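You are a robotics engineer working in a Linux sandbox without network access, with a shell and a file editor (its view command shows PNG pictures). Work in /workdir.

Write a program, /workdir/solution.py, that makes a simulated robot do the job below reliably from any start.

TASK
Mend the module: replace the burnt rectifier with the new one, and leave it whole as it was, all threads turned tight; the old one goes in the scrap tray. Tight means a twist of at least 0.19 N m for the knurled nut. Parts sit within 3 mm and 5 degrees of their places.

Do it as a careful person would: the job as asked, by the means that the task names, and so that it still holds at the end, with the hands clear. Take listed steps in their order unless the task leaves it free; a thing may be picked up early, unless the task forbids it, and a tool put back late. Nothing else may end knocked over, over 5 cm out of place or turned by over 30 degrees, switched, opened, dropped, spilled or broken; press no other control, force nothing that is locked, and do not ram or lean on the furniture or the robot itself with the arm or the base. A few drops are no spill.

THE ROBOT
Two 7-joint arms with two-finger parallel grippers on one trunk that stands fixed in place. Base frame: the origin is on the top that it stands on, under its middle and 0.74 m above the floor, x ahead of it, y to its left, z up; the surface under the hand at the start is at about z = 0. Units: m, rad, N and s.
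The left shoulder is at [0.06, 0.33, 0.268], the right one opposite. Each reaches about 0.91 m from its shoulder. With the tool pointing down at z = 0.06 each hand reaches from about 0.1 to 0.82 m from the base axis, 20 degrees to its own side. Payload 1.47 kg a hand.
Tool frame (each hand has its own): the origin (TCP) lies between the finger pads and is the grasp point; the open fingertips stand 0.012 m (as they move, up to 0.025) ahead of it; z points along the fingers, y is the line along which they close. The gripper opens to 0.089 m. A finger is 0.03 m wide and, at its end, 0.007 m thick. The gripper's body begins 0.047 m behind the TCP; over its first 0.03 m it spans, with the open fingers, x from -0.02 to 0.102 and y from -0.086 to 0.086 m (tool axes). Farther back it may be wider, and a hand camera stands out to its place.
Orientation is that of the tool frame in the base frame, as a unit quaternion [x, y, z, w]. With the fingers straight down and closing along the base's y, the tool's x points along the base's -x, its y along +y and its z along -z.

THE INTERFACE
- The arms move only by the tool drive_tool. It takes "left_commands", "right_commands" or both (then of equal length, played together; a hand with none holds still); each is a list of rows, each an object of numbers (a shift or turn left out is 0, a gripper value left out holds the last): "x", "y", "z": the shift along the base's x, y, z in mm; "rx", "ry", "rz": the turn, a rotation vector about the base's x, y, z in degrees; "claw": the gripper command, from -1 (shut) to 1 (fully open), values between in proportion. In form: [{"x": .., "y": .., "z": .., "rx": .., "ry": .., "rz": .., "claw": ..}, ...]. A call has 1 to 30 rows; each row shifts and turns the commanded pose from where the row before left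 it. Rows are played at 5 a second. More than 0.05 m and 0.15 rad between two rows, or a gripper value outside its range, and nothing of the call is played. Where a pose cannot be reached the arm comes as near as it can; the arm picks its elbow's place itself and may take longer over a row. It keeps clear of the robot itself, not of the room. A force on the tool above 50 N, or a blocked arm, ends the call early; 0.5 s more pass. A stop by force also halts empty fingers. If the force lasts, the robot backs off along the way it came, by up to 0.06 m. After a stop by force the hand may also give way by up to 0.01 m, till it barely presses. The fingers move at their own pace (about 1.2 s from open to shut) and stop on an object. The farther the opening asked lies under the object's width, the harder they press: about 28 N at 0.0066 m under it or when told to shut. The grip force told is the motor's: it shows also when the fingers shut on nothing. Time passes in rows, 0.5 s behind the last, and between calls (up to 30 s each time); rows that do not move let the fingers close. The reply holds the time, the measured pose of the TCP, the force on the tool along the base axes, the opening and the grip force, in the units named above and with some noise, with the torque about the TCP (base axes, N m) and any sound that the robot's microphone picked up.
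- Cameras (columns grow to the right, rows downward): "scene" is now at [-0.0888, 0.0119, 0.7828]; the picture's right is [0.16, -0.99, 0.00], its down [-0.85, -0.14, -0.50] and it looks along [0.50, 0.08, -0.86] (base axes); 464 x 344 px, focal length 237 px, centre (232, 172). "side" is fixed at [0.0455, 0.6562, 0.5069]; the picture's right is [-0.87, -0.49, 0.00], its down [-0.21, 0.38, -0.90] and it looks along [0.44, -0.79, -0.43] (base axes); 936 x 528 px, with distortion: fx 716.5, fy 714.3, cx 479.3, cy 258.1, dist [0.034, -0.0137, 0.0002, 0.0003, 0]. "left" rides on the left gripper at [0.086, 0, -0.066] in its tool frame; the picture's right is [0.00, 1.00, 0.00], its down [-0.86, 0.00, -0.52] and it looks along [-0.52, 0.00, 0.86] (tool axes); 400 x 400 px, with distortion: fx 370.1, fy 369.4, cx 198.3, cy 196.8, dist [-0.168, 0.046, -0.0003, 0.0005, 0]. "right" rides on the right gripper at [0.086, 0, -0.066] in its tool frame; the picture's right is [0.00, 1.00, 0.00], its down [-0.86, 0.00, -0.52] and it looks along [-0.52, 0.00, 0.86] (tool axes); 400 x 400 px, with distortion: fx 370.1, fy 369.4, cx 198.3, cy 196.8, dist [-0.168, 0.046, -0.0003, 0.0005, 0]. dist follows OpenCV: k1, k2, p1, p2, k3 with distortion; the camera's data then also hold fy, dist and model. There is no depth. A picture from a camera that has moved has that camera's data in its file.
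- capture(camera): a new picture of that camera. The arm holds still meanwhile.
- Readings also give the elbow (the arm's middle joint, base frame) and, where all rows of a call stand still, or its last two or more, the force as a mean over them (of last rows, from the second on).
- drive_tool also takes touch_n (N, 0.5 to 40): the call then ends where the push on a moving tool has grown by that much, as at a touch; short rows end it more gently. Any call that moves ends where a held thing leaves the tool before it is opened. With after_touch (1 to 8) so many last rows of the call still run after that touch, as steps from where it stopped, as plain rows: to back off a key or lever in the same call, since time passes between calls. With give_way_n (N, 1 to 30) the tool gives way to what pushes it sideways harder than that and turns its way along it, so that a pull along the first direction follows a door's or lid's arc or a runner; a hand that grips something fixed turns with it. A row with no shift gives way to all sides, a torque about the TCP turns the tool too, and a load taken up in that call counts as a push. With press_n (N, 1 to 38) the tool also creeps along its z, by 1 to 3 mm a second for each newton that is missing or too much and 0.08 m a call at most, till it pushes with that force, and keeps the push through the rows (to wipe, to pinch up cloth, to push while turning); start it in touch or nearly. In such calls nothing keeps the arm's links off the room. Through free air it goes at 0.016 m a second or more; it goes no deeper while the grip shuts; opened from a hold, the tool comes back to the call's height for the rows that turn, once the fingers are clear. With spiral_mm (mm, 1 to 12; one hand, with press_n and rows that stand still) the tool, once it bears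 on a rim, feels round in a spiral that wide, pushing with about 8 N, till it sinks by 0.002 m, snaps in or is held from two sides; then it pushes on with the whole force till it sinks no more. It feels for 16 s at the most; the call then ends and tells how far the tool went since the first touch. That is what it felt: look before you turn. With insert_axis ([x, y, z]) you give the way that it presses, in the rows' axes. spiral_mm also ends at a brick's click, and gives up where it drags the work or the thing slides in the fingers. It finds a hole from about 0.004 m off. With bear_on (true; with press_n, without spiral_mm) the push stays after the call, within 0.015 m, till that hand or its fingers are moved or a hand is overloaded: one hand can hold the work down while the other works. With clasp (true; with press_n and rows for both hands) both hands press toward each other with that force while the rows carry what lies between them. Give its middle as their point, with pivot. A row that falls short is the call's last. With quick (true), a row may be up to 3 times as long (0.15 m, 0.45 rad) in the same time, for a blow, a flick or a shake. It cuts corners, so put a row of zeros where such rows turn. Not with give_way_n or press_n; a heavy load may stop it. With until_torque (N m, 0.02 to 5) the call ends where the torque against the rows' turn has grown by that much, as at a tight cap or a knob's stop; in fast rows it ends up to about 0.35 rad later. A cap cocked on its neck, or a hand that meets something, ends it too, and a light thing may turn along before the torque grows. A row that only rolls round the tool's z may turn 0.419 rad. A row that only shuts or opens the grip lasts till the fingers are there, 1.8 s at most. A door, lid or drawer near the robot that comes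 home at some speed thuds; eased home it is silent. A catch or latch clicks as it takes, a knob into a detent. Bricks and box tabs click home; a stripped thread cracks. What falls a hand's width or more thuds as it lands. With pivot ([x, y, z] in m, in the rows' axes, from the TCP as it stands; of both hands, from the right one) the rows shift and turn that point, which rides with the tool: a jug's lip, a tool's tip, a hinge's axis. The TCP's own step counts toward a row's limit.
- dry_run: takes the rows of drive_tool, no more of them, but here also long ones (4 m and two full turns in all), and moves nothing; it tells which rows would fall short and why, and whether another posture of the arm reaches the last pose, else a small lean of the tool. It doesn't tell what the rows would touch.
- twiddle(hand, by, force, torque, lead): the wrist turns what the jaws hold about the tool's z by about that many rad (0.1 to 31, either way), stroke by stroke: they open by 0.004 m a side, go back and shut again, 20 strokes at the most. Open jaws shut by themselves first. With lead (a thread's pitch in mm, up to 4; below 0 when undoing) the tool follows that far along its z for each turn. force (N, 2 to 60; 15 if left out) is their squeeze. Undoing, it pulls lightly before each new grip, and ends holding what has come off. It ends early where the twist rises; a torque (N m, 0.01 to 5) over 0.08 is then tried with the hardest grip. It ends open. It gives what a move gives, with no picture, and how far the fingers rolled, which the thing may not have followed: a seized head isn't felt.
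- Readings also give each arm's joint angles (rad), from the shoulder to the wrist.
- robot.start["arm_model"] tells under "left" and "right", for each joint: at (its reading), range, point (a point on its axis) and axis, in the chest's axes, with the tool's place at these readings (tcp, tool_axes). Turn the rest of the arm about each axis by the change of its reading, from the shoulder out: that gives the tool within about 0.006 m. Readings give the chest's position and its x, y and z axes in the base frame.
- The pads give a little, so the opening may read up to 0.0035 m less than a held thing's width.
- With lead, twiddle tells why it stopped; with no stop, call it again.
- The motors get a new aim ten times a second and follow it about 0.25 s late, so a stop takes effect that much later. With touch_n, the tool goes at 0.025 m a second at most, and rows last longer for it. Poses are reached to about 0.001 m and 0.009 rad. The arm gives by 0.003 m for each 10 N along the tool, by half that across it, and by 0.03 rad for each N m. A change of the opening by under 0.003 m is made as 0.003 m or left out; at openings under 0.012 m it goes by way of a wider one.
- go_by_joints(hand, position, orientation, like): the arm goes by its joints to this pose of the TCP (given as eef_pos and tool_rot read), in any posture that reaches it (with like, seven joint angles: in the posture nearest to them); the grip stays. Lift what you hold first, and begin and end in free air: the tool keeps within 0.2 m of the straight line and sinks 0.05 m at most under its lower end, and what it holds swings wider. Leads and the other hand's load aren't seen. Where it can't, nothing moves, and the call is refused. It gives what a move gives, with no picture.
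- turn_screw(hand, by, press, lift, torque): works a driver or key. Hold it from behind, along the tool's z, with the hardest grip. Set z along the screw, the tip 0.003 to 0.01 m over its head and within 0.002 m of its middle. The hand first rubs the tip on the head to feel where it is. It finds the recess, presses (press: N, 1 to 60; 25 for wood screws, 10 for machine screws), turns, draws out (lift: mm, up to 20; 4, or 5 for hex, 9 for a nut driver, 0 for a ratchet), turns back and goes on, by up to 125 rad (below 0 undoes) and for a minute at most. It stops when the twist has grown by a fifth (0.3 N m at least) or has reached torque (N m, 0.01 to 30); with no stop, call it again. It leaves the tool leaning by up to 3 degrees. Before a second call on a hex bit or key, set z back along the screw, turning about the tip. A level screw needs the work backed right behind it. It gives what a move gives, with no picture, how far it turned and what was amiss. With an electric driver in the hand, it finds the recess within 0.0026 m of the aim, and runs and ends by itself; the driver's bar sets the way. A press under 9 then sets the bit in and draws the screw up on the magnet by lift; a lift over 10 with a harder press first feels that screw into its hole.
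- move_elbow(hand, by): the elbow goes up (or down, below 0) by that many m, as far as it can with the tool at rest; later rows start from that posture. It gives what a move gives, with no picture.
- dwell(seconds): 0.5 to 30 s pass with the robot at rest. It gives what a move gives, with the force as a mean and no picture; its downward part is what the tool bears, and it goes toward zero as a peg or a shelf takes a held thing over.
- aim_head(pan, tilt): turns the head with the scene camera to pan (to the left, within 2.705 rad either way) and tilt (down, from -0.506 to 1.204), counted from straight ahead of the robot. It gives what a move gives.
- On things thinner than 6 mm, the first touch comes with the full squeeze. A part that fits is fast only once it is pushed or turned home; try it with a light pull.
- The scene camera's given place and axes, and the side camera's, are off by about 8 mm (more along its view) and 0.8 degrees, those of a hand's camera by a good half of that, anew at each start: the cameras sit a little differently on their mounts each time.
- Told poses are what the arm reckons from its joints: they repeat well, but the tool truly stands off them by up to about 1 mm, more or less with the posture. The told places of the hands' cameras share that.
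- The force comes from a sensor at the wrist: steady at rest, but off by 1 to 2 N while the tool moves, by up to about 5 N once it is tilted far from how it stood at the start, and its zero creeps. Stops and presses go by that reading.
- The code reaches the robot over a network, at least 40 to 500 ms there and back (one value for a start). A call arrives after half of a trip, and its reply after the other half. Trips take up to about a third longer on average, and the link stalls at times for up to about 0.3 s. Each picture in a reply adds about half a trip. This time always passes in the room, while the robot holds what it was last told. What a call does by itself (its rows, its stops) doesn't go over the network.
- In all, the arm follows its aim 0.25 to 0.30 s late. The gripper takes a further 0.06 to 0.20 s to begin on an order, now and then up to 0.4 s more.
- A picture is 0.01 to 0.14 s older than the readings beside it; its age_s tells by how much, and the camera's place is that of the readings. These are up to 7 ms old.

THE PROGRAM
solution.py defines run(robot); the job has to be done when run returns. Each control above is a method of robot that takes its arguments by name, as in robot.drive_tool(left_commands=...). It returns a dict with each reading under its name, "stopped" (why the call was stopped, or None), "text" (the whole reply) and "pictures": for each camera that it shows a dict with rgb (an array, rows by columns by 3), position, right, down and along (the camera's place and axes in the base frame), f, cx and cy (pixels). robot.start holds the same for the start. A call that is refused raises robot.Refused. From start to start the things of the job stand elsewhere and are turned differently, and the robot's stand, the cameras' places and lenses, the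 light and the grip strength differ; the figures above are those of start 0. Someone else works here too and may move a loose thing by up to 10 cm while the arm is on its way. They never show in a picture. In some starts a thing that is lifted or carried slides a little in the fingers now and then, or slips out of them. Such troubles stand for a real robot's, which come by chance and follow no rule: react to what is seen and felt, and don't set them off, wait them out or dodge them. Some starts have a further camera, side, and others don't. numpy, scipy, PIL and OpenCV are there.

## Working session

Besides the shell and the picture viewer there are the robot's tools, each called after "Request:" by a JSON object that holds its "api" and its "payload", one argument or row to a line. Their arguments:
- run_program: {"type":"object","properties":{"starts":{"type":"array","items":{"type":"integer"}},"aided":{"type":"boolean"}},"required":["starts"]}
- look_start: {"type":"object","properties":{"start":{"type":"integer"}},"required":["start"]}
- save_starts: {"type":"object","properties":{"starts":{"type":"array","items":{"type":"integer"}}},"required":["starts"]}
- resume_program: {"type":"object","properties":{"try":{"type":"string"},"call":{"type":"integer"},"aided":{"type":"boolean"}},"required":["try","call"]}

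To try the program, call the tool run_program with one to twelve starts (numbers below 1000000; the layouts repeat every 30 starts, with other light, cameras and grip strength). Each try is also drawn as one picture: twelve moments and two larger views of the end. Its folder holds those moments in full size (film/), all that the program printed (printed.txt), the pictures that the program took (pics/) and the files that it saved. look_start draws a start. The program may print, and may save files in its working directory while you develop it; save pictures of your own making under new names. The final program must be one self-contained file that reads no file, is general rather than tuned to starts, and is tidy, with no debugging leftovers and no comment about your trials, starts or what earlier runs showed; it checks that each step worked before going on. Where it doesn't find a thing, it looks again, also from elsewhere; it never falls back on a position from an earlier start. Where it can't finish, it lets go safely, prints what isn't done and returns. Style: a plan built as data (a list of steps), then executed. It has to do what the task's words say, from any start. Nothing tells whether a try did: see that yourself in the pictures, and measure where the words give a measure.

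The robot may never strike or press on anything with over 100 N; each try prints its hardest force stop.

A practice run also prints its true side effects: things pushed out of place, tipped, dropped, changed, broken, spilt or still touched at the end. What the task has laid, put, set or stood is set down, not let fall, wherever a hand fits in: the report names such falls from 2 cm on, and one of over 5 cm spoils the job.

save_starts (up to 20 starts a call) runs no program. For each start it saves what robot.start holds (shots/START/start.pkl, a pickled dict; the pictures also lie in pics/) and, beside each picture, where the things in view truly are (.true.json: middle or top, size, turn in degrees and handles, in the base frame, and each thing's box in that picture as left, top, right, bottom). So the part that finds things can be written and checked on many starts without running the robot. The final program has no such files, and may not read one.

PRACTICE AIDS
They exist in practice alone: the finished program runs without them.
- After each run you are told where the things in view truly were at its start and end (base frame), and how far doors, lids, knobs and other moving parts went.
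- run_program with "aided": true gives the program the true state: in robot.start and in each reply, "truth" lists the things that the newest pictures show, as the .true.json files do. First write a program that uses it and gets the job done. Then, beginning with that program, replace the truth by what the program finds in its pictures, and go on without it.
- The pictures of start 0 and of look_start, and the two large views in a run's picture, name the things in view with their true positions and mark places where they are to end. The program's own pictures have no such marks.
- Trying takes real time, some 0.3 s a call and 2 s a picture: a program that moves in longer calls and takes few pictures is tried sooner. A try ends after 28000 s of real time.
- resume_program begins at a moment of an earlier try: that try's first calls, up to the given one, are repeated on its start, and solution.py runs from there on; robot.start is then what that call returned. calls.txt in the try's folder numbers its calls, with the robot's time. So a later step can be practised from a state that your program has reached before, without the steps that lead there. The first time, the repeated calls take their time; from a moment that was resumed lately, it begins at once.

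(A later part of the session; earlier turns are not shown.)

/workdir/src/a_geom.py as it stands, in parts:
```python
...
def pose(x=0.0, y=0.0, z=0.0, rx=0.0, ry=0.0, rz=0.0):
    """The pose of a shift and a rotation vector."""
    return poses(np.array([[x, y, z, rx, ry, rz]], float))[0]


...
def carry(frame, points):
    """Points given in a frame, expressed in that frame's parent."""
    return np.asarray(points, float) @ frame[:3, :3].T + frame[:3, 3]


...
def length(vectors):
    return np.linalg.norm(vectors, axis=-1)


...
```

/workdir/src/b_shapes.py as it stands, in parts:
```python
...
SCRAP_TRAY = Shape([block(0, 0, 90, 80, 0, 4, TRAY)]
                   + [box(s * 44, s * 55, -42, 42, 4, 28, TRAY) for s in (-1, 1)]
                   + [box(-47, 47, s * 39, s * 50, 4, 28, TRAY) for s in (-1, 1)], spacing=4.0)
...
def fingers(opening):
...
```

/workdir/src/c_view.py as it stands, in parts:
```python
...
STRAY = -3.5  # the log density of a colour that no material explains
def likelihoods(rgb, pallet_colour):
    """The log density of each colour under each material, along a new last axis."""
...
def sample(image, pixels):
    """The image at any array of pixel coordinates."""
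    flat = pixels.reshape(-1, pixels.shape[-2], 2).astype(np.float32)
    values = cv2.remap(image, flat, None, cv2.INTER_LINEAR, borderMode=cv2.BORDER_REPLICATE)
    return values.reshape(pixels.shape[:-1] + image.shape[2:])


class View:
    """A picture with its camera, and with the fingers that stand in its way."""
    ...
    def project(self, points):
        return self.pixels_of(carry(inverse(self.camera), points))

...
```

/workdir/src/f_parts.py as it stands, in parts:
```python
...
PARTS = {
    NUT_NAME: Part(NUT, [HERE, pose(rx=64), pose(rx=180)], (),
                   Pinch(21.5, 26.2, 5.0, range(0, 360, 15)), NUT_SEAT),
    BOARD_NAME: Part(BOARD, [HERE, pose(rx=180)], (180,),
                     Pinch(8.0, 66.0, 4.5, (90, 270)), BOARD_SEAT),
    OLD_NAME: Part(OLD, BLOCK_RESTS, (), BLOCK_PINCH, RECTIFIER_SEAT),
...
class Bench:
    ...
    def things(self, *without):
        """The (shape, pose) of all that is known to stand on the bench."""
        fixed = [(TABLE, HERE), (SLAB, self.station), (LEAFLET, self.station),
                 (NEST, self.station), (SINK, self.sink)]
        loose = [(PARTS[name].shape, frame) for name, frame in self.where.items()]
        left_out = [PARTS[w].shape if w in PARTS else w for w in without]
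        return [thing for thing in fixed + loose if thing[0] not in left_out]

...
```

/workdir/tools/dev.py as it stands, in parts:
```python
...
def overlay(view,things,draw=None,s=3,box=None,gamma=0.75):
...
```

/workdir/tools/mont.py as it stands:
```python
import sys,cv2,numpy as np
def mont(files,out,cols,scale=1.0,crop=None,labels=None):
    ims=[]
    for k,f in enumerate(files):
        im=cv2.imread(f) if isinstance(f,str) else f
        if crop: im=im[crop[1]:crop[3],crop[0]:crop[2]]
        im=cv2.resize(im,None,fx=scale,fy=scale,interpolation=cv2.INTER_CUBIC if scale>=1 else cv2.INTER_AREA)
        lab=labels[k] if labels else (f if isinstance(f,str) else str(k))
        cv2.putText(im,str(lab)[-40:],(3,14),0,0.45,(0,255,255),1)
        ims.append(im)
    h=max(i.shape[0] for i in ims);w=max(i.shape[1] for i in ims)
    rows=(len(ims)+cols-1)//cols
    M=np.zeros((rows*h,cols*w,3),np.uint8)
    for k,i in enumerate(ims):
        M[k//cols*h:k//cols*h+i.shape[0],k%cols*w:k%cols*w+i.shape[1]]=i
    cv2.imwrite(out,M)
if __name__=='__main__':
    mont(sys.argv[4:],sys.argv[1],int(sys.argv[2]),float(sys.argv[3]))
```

```bash
cd /workdir && head -12 runs/011_start0/log.txt; tail -2 runs/011_start0/log.txt; cat >> tools/dev.py <<'E'
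def loadview(run,n):
    d=pickle.load(open(f'{run}/v{n:03d}.pkl','rb')); w=View(d['pic'],d['mount'],[(fingers(d['opening']),d['tool'])])
    w.pallet_colour=d['ref']; w.likelihood=likelihoods(w.smooth,d['ref']); w.things=[(globals()[s],f) for s,f in d['things']]; w.d=d; w.n=n; return w
PAL=np.array([[140,170,170],[60,110,40],[200,200,200],[255,180,180],[30,30,30],[20,50,110],[0,0,255],[0,255,0],[0,200,255],[160,40,0],[230,230,255],[90,90,200],[90,70,70]],np.uint8)
def classes(w):
    m=PAL[w.likelihood.argmax(2)]; m[w.likelihood.max(2)<=STRAY]=(255,0,255); return m
E
cat > tools/showrec.py <<'E'
# showrec.py run rec-file-prefixes... : overlay of recognitions
exec(open('/workdir/tools/dev.py').read())
run=glob.glob('runs/'+sys.argv[1])[0]; ims=[]; lab=[]
for a in sys.argv[2:]:
    if a[0]=='v':
        w=loadview(run,int(a[1:])); ims.append(overlay(w,w.things+w.hand,w.things[3:],s=1.5)); lab.append(a); continue
    for f in sorted(glob.glob(f'{run}/rec{int(a):03d}_*.pkl'))[:1]:
        r=pickle.load(open(f,'rb')); sh=PARTS[r['name']].shape; P=r['result'][0]; known=[(globals()[s],f) for s,f in r['known']]
        for n in r['views']:
            w=loadview(run,n); c=w.project(carry(P,sh.centre)[None])[0]; h=max(60,1.3*sh.radius*370/length(carry(P,sh.centre)-w.camera[:3,3])); s=200/h
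            box=(c[0]-h,c[1]-h,c[0]+h,c[1]+h)
            ims.append(overlay(w,known+w.hand+[(sh,P)],[(sh,P)],s=s,box=box)); lab.append(f"{n} {r['name']} q%.2f s%.2f"%r['result'][1:3])
            if os.environ.get('CL'):
                m=cv2.resize(classes(w),None,fx=s,fy=s,interpolation=0); ims.append(m[max(0,int(box[1]*s)):int(box[3]*s),max(0,int(box[0]*s)):int(box[2]*s)]); lab.append('')
mont(ims,'view/a.png',min(len(ims),4 if ims[0].shape[0]<500 else 3),1,labels=lab)
E
CL=1 python3 tools/showrec.py 011_start0 8
```

```text
== move the left arm out of the way call 0 cpu 0
== find the module call 1 cpu 0
 module True (313.0 -20.4 14.9 y-90.4 t0.0) mount [ 0.   3.8 -7.4]
== find the scrap tray call 18 cpu 7
   rec scrap tray [8, 9] (350.8 136.8 15.6 y179.5 t0.0) q2.15 s0.10 linf err [-2.2 -8.2  0.6] yaw -90 tilt 0 
   rec scrap tray [8, 9, 10] (346.0 149.6 15.6 y-90.5 t0.0) q2.08 s0.09 linf err [-7.   4.6  0.6] yaw -1 tilt 0 
   rec scrap tray [13, 14] (351.0 153.5 16.0 y-0.7 t0.0) q2.16 s0.12 linf err [-2.   8.5  1. ] yaw 89 tilt 0 
   rec scrap tray [13, 14, 15] (346.0 138.0 15.7 y-90.4 t0.0) q2.00 s0.10 linf err [-7.  -7.   0.7] yaw -0 tilt 0 
   rec scrap tray [16, 17] (346.4 150.6 15.9 y-90.6 t0.0) q2.18 s0.17 linf err [-6.6  5.6  0.9] yaw -1 tilt 0 
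   rec scrap tray [16, 17, 18] (345.9 150.2 15.3 y-90.6 t0.0) q2.07 s0.12 linf err [-7.1  5.2  0.3] yaw -1 tilt 0 
   rec scrap tray [22, 23] (349.2 137.7 15.4 y-90.8 t0.0) q2.19 s0.10 linf err [-3.8 -7.3  0.4] yaw -1 tilt 0 
   rec scrap tray [22, 23, 24] (345.7 141.6 15.6 y-90.4 t0.0) q2.09 s0.08 linf err [-7.3 -3.4  0.6] yaw -0 tilt 0 
!! Not done: find the scrap tray; find the new rectifier; undo the nut; set the nut aside; set the link board aside; put the burnt rectifier in the scrap tray; fit the new rectifier, red corner to red dot; fit the link board; set the nut on the stud; tighten the nut; look the work over
elbow [-0.2172 -0.591   0.34  ] [ 0.253  -0.066   0.5659] pics 185 calls 588Traceback (most recent call last):
  File "/workdir/tools/showrec.py", line 15, in <module>
    mont(ims,'view/a.png',min(len(ims),4 if ims[0].shape[0]<500 else 3),1,labels=lab)
                                            ~~~^^^
IndexError: list index out of range
```

View /workdir/view/a.png

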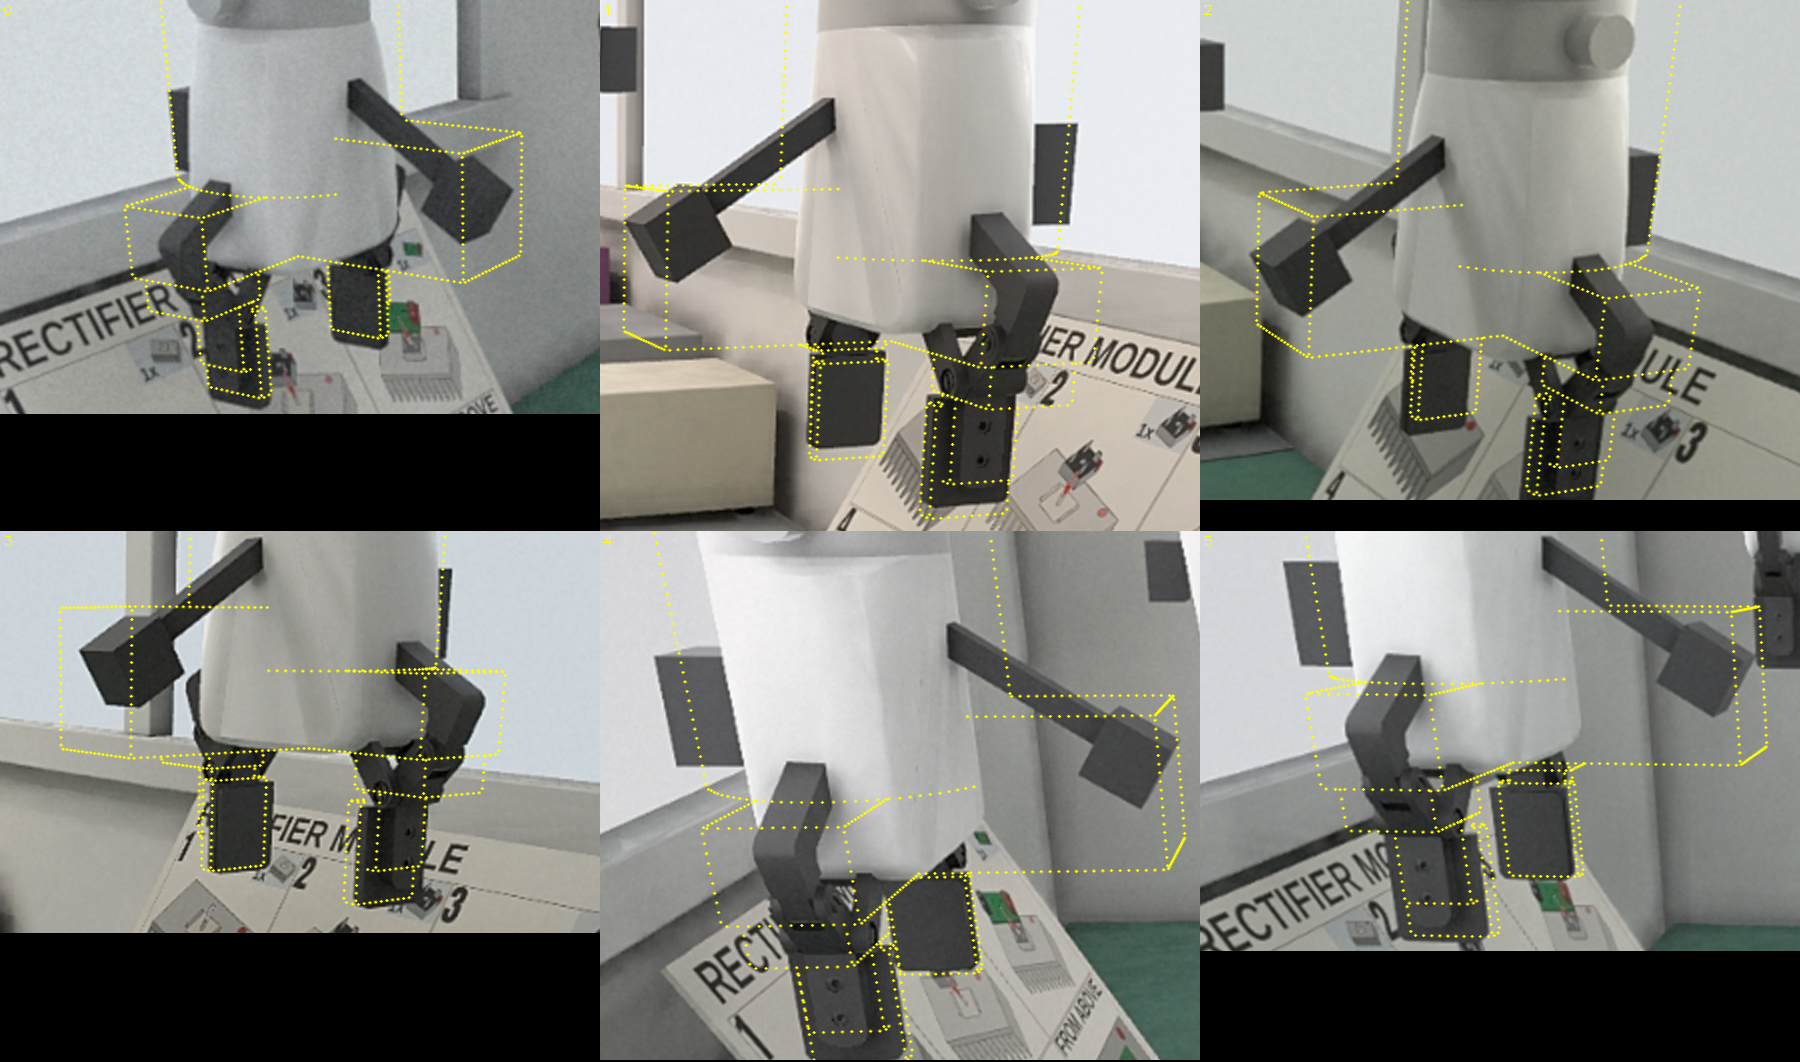

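```bash
cd /workdir && cat > tools/t3.py <<'E'
exec(open('/workdir/tools/dev.py').read())
P=pose(352.8,145,15,rz=-90); ims=[]
for n in (8,9,10,13,14,16):
    w=loadview('runs/011_start0',n); th=[(SCRAP_TRAY,P)]
    ims.append(overlay(w,th+w.hand,th,s=1.6))
mont(ims,'view/a.png',3,1)
E
python3 tools/t3.py
```

```text
(no output)
```

View /workdir/view/a.png

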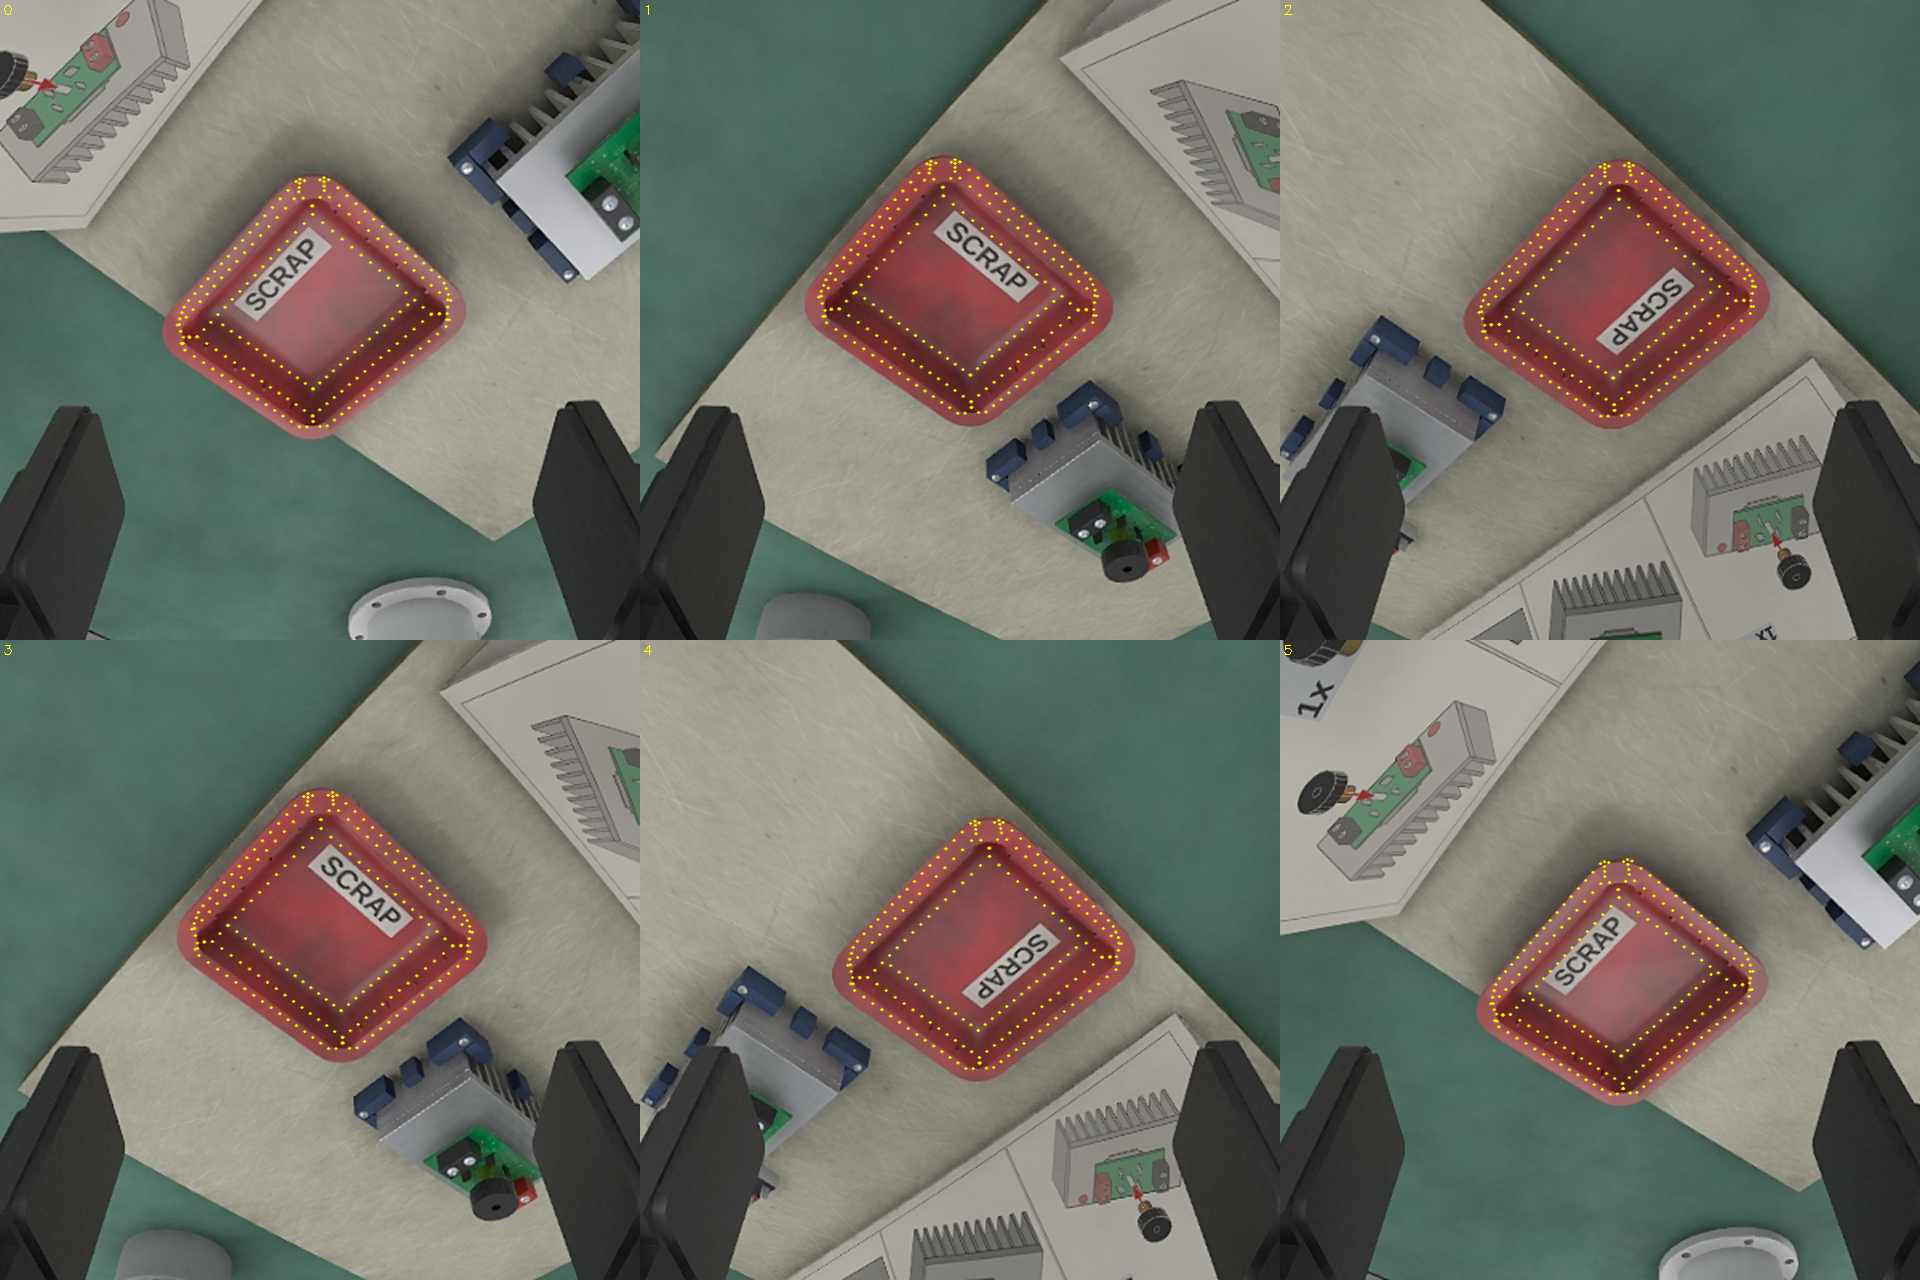

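```bash
cd /workdir && cat > tools/t3.py <<'E'
exec(open('/workdir/tools/dev.py').read())
P=pose(352.8,145,15,rz=-90); ims=[]
g=np.stack(np.meshgrid(np.arange(-75,75,.25),np.arange(75,-75,-.25)),-1)
for z in (28,25,4):
    acc=[]
    for n in (8,9,10,16):
        w=loadview('runs/011_start0',n)
        px=w.project(carry(P,np.dstack([g,np.full(g.shape[:2],z)])))
        acc.append(sample(w.rgb,px))
    im=(255*(np.mean(acc,0)[...,::-1]/255)**.7).astype(np.uint8).copy()
    for k in range(-70,71,10):
        cv2.line(im,(300+4*k,295),(300+4*k,305),(0,255,255),1); cv2.line(im,(295,300+4*k),(305,300+4*k),(0,255,255),1)
    ims.append(im)
mont(ims,'view/a.png',3,1)
E
python3 tools/t3.py
```

```text
(no output)
```

View /workdir/view/a.png

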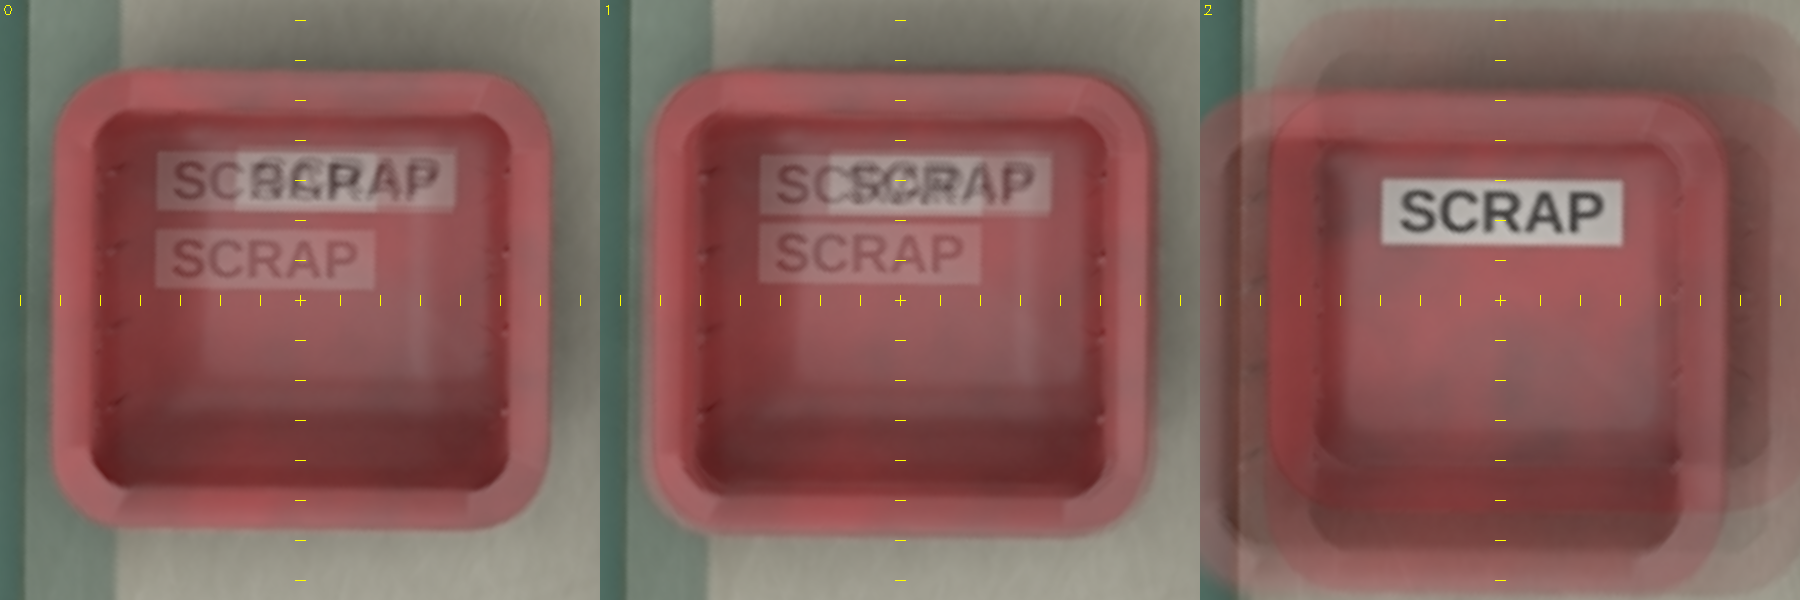

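```bash
cd /workdir && ls && wc -l src/*.py && cat build.sh && cat src/a_geom.py src/b_shapes.py
```

```text
build.sh
pics
runs
shots
solution.py
src
start0
tools
view
  269 src/a_geom.py
   88 src/b_shapes.py
  135 src/c_view.py
  110 src/d_search.py
  109 src/e_edges.py
  106 src/f_parts.py
  116 src/g_arm.py
  184 src/h_hand.py
  424 src/i_job.py
 1541 total
#!/bin/sh
cd /workdir; cat src/[a-z]_*.py > solution.py
for h in "$@"; do cat tools/$h.py >> solution.py; done
python3 -c "import solution" 
"""Mend the rectifier module: swap the burnt rectifier for the new one.

Every thing is modelled as a set of convex prisms. The models are fitted to the
pictures to tell where the things are, and are used to plan grips and paths
that stay clear. Lengths are in mm and angles in degrees. A pose is a 4 x 4
matrix, in the base frame unless its name says otherwise.
"""
from collections import namedtuple
from functools import cache, cached_property
from itertools import product

import cv2
import numpy as np
from scipy.spatial.transform import Rotation

# ------------------------------------------------------------------- poses


def pose(x=0.0, y=0.0, z=0.0, rx=0.0, ry=0.0, rz=0.0):
    """The pose of a shift and a rotation vector."""
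    return poses(np.array([[x, y, z, rx, ry, rz]], float))[0]


def poses(vectors):
    result = np.tile(np.eye(4), (len(vectors), 1, 1))
    result[:, :3, :3] = Rotation.from_rotvec(vectors[:, 3:], degrees=True).as_matrix()
    result[:, :3, 3] = vectors[:, :3]
    return result


def inverse(frame):
    return np.linalg.inv(frame)


def carry(frame, points):
    """Points given in a frame, expressed in that frame's parent."""
    return np.asarray(points, float) @ frame[:3, :3].T + frame[:3, 3]


def placed_at(frame, position):
    result = frame.copy()
    result[:3, 3] = position
    return result


def raised(frame, height):
    return pose(z=height) @ frame


def turn_between(start, end):
    """The rotation vector, about the base axes, from one pose to another."""
    return Rotation.from_matrix(end[:3, :3] @ start[:3, :3].T).as_rotvec(degrees=True)


def heading(frame):
    """How far a nearly upright frame is turned about the vertical."""
    return np.degrees(np.arctan2(frame[..., 1, 0] - frame[..., 0, 1],
                                 frame[..., 0, 0] + frame[..., 1, 1]))


def tilt(frame):
    return np.degrees(np.arccos(np.clip(frame[..., 2, 2], -1, 1)))


def wrapped(angle):
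    return (angle + 180) % 360 - 180


def length(vectors):
    return np.linalg.norm(vectors, axis=-1)


def unit(vectors):
    return vectors / np.maximum(length(vectors), 1e-9)[..., None]


def sphere_points(count):
    z = 1 - (2 * np.arange(count) + 1) / count
    angle = np.arange(count) * np.pi * (3 - np.sqrt(5))
    ring = np.sqrt(1 - z * z)
    return np.column_stack([ring * np.cos(angle), ring * np.sin(angle), z])


# ------------------------------------------------------------------ shapes

(PALLET, MAT, METAL, TAB, BLACK, BURNT, RED, GREEN, BRASS, NAVY, PAD, TRAY, FINGER,
 UNKNOWN) = range(14)
DIRECTIONS = sphere_points(200)


class Prism:
    """A convex outline, given anticlockwise, drawn out along z."""

    def __init__(self, outline, low, high, top, side=None, smooth=False, frame=None):
        frame = np.eye(4) if frame is None else frame
        side = top if side is None else side
        outline = np.array(outline, float)
        count = len(outline)
        under = carry(frame, np.column_stack([outline, np.full(count, low)]))
        over = carry(frame, np.column_stack([outline, np.full(count, high)]))
        after = (np.arange(count) + 1) % count
        axis = frame[:3, 2]
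        self.recipe, self.frame = (outline, low, high, top, side, smooth), frame
        self.decal = high - low < 0.3
        self.corners = np.vstack([under, over])
        self.faces = [np.array([under[i], under[j], over[j], over[i]])
                      for i, j in enumerate(after)] + [over, under]
        self.normals = np.vstack([unit(np.cross(under[after] - under, axis)), axis, -axis])
        self.offsets = np.array([n @ f[0] for n, f in zip(self.normals, self.faces)])
        self.colours = np.array([side] * count + [top, side])
        self.centre = self.corners.mean(axis=0)
        self.radius = length(self.corners - self.centre).max()
        # Each edge: its two ends, the faces that meet there, and whether it is only
        # a facet line of a round wall.
        self.edges = [(over[i], over[j], i, count, False) for i, j in enumerate(after)]
        if not self.decal:
            self.edges += [(under[i], under[j], i, count + 1, False) for i, j in enumerate(after)]
            self.edges += [(under[j], over[j], i, j, smooth) for i, j in enumerate(after)]

    def cast(self, origins, rays):
        """How far each unit ray runs until it enters, and through which face."""
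        slope = rays @ self.normals.T
        slope[np.abs(slope) < 1e-9] = 1e-9
        reach = (self.offsets - origins @ self.normals.T) / slope
        entries = np.where(slope < 0, reach, -np.inf)
        enter, leave = entries.max(axis=1), np.where(slope > 0, reach, np.inf).min(axis=1)
        return np.where((enter < leave) & (enter > 0), enter, np.inf), entries.argmax(axis=1)

    def distance(self, points):
        """A lower bound of each point's distance; below zero inside."""
        return (points @ self.normals.T - self.offsets).max(axis=-1)


def box(x0, x1, y0, y1, low, high, top, side=None):
    x0, x1, y0, y1 = min(x0, x1), max(x0, x1), min(y0, y1), max(y0, y1)
    return Prism([(x0, y0), (x1, y0), (x1, y1), (x0, y1)], low, high, top, side)


def block(x, y, size_x, size_y, low, high, top, side=None):
    return box(x - size_x / 2, x + size_x / 2, y - size_y / 2, y + size_y / 2,
               low, high, top, side)


def disc(x, y, radius, low, high, top, side=None):
    count = 24 if radius > 8 else 12
    angle = np.arange(count) * 2 * np.pi / count
    radius = radius * 2 / (1 + np.cos(np.pi / count))
    outline = np.column_stack([x + radius * np.cos(angle), y + radius * np.sin(angle)])
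    return Prism(outline, low, high, top, side, smooth=True)


Skin = namedtuple("Skin", "points normals colours areas")
Edges = namedtuple("Edges", "points tangents normals_a normals_b smooth")


class Shape:
    """A rigid thing made of prisms."""

    def __init__(self, prisms, spacing=1.0):
        self.prisms = prisms
        self.spacing = spacing
        self.corners = np.vstack([p.corners for p in prisms])
        self.centre = (self.corners.min(axis=0) + self.corners.max(axis=0)) / 2
        self.radius = length(self.corners - self.centre).max()

    def cast(self, origins, rays):
        """For each unit ray the distance to the first hit, and the colour there."""
        origins = np.broadcast_to(origins, rays.shape)
        depth, colour = np.full(len(rays), np.inf), np.full(len(rays), UNKNOWN)

        def passing(solid, among):
            offset = solid.centre - origins[among]
            along = np.einsum("ij,ij->i", offset, rays[among])
            return among[np.einsum("ij,ij->i", offset, offset) - along ** 2 < solid.radius ** 2]

        candidates = passing(self, np.arange(len(rays)))
        for prism in self.prisms:
            near = passing(prism, candidates)
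            hit, face = prism.cast(origins[near], rays[near])
            first = hit < depth[near]
            depth[near[first]], colour[near[first]] = hit[first], prism.colours[face[first]]
        return depth, colour

    def distance(self, points):
        return np.min([p.distance(points) for p in self.prisms if not p.decal], axis=0)

    @cached_property
    def skin(self):
        """Evenly spread points of the outer surface whose look is known, in mixed order."""
        rows = []
        for prism in self.prisms:
            for face, normal, colour in zip(prism.faces, prism.normals, prism.colours):
                if colour == UNKNOWN:
                    continue
                u = unit(face[1] - face[0])
                plane = np.array([u, np.cross(normal, u)])
                flat = (face - face[0]) @ plane.T
                low, span = flat.min(axis=0), np.ptp(flat, axis=0)
                count = np.maximum(np.round(span / self.spacing), 1).astype(int)
                cells = (np.array(list(product(*map(range, count)))) + 0.5) / count
                points = face[0] + (low + cells * span) @ plane
                points = points[prism.distance(points) < 1e-6]
                rows += [[*p, *normal, colour, np.prod(span / count)] for p in points]
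        rows = np.array(rows)
        outside = rows[:, :3] + 0.02 * rows[:, 3:6]
        rows = rows[np.min([p.distance(outside) for p in self.prisms], axis=0) > 0]
        rows = np.random.default_rng(0).permutation(rows)
        return Skin(rows[:, :3], rows[:, 3:6], rows[:, 6].astype(int), rows[:, 7])

    @cached_property
    def exposure(self):
        """The area that each skin point shows toward each of DIRECTIONS."""
        skin = self.skin
        table = np.maximum(DIRECTIONS @ skin.normals.T, 0) * skin.areas
        for direction, row in zip(DIRECTIONS, table):
            facing = np.flatnonzero(row)
            depth, _ = self.cast(skin.points[facing] + 0.02 * skin.normals[facing],
                                 np.tile(direction, (len(facing), 1)))
            row[facing[np.isfinite(depth)]] = 0
        return table.astype(np.float32)

    @cached_property
    def edges(self):
        """Points along all edges, with the normals of the two faces that meet there."""
        rows = []
        for prism in self.prisms:
            for start, end, a, b, smooth in prism.edges:
                span = length(end - start)
                if span < 1.2:
                    continue
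                count = max(round(span / (1.5 * self.spacing)), 1)
                rows += [[*(start + (end - start) * (i + 0.5) / count), *unit(end - start),
                          *prism.normals[a], *prism.normals[b], smooth] for i in range(count)]
        rows = np.array(rows)
        return Edges(rows[:, :3], rows[:, 3:6], rows[:, 6:9], rows[:, 9:12], rows[:, 12] > 0)

    @cached_property
    def hull_points(self):
        """Enough points of the surface to tell what the shape would touch."""
        return np.vstack([self.corners, self.edges.points, self.skin.points[:500]])


def joined(things, spacing):
    """One shape made of a list of (shape, pose)."""
    return Shape([Prism(*p.recipe, frame @ p.frame) for shape, frame in things
                  for p in shape.prisms], spacing)


def cast(things, origin, rays):
    """Cast rays into a list of (shape, pose)."""
    depth, colour = np.full(len(rays), np.inf), np.full(len(rays), UNKNOWN)
    for shape, frame in things:
        hit, paint = shape.cast(carry(inverse(frame), origin), rays @ frame[:3, :3])
        first = hit < depth
        depth[first], colour[first] = hit[first], paint[first]
    return depth, colour


def clearance(things, points):
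    """The least distance of the points from a list of (shape, pose), up to 30 mm."""
    least = 30.0
    for shape, frame in things:
        local = carry(inverse(frame), points)
        local = local[length(local - shape.centre) < shape.radius + least]
        if len(local):
            least = min(least, shape.distance(local).min())
    return least


# ------------------------------------------------------- the things of the job
# The station's frame lies on the pallet under the stud. Its x runs along the heat
# sink toward the red dot, its y toward the leaflet. A part's frame lies in the
# middle of its underside, and is turned like the heat sink's when it is fitted.

PALLET_HEIGHT = 15.0
SINK_TOP, STUD_TOP = 37.7, 64.0
PALLET_X, PALLET_Y = (-230.0, 230.0), (-200.0, 360.0)
SIGNS = list(product((-1, 1), repeat=2))
TABS = [(8.1, 9, 6.3, 0.8), (9, -9, 0.8, 6.3), (-9, 9, 0.8, 6.3), (-9, -9, 0.8, 6.3)]
UPRIGHT_YZ = pose(rx=90) @ pose(ry=90)  # an outline in (y, z), drawn out along x

TABLE = Shape([block(0, 0, 3000, 3000, -30, 0, MAT),
               disc(0, 0, 50, 0, 250, UNKNOWN)]  # the robot's own mast and arm bases
              + [disc(60, y, 65, 0, 300, UNKNOWN) for y in (-330, 330)])
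SLAB = Shape([box(*PALLET_X, *PALLET_Y, -PALLET_HEIGHT, 0, PALLET, UNKNOWN)])
LEAFLET = Shape([Prism([(154, 0), (348, 0), (304, 265), (298, 267)], -210, 210, UNKNOWN,
                       frame=UPRIGHT_YZ)])
NEST = Shape([box(sx * 37, sx * 64.1, sy * 36, sy * 44.5, 0, 16, NAVY) for sx, sy in SIGNS]
             + [box(sx * 56, sx * 64.1, sy * 17.5, sy * 36, 0, 16, NAVY) for sx, sy in SIGNS]
             + [box(-6, 6, s * 36, s * 42.6, 0, 16, NAVY) for s in (-1, 1)]
             + [box(s * 56, s * 62.6, -6, 6, 0, 16, NAVY) for s in (-1, 1)], spacing=3.0)
SINK = Shape([block(0, 0, 110, 70, 31.6, SINK_TOP, METAL),
              block(0, 0, 109.9, 69.9, 0, 31.6, UNKNOWN),
              block(0, 0, 29, 31, SINK_TOP, SINK_TOP + 0.25, PAD),
              block(-16.6, 0, 2.6, 24, SINK_TOP, SINK_TOP + 3, METAL),
              block(16.6, 0, 2.6, 24, SINK_TOP, SINK_TOP + 3, METAL),
              disc(38, 28, 4.5, SINK_TOP, SINK_TOP + 0.2, RED),
              disc(0, 0, 2.4, SINK_TOP, STUD_TOP - 0.5, TAB)], spacing=2.0)
SCRAP_TRAY = Shape([block(0, 0, 90, 80, 0, 4, TRAY)]
                   + [box(s * 44, s * 55, -42, 42, 4, 28, TRAY) for s in (-1, 1)]
                   + [box(-47, 47, s * 39, s * 50, 4, 28, TRAY) for s in (-1, 1)], spacing=4.0)


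def rectifier(top, case, tabs):
    return Shape([block(0, 0, 28.6, 28.6, 0, 11, top, case),
                  box(5.8, 14.3, 10.3, 14.3, 11, 11.1, RED),
                  Prism([(7.5, 5), (14.3, 5), (14.3, 11), (7.5, 11)], 14.3, 14.4, RED,
                        frame=UPRIGHT_YZ),
                  disc(0, 0, 2.6, 11, 11.1, UNKNOWN)]
                 + [block(*tab, 11, 21, tabs) for tab in TABS])


NEW = rectifier(BLACK, METAL, TAB)
OLD = rectifier(BURNT, BURNT, BURNT)
BOARD = Shape([block(0, 0, 66, 42, 0, 2.4, GREEN),
               block(27.5, 0, 11, 24, 2.4, 14, RED),
               block(-27.5, 0, 11, 24, 2.4, 14, BLACK),
               disc(0, 0, 2.6, 2.4, 2.5, UNKNOWN)]
              + [disc(sx * 27.5, sy * 6, 3.1, 14, 14.25, TAB) for sx, sy in SIGNS], spacing=1.5)
NUT = Shape([disc(0, 0, 5.3, 0, 16, BRASS),
             disc(0, 0, 13.1, 16, 27, BLACK),
             disc(0, 0, 2.7, 27, 27.1, UNKNOWN)])

RECTIFIER_SEAT, BOARD_SEAT, NUT_SEAT = pose(z=38.0), pose(z=49.0), pose(z=51.4)
TRAY_PLACE = pose(-165, 40)
HERE = np.eye(4)
MODULE = joined([(NEST, HERE), (SINK, HERE), (BOARD, BOARD_SEAT), (NUT, NUT_SEAT)], 3.0)
STATION = joined([(MODULE, HERE), (SLAB, HERE), (LEAFLET, HERE), (SCRAP_TRAY, TRAY_PLACE)], 12.0)

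# The tool's frame has its origin at the TCP, z along the fingers and y across them.
FULL_OPENING = 88.9


def reach_of_tips(opening):
    """How far the fingertips stand ahead of the TCP; they swing on 55 mm links."""
    return np.sqrt(55.0 ** 2 - (opening / 2 - 9.0) ** 2) - 30.0


def fingers(opening):
    tip, inner = reach_of_tips(opening), opening / 2
    return Shape([box(-half, half, s * (inner + start), s * (inner + end), tip - back, tip - front,
                      FINGER)
                  for s in (-1, 1)
                  for half, start, end, front, back in [(15, 0, 7, 0, 40), (12, 5, 14, 14, 45),
                                                        (15, 3, 40, 45, 75)]], spacing=4.0)


@cache
def hand_points(opening):
    """Points all over the hand, its camera and the wrist, in the tool's frame."""
    body = Shape([block(0, 0, 40, opening + 84, -77, -47, FINGER),
                  box(40, 104, -17, 17, -100, -58, FINGER),
                  box(-60, 0, -17, 17, -130, -85, FINGER),
                  disc(0, 0, 50, -230, -77, FINGER)], spacing=12.0)
    return np.vstack([fingers(opening).hull_points, body.hull_points])
```

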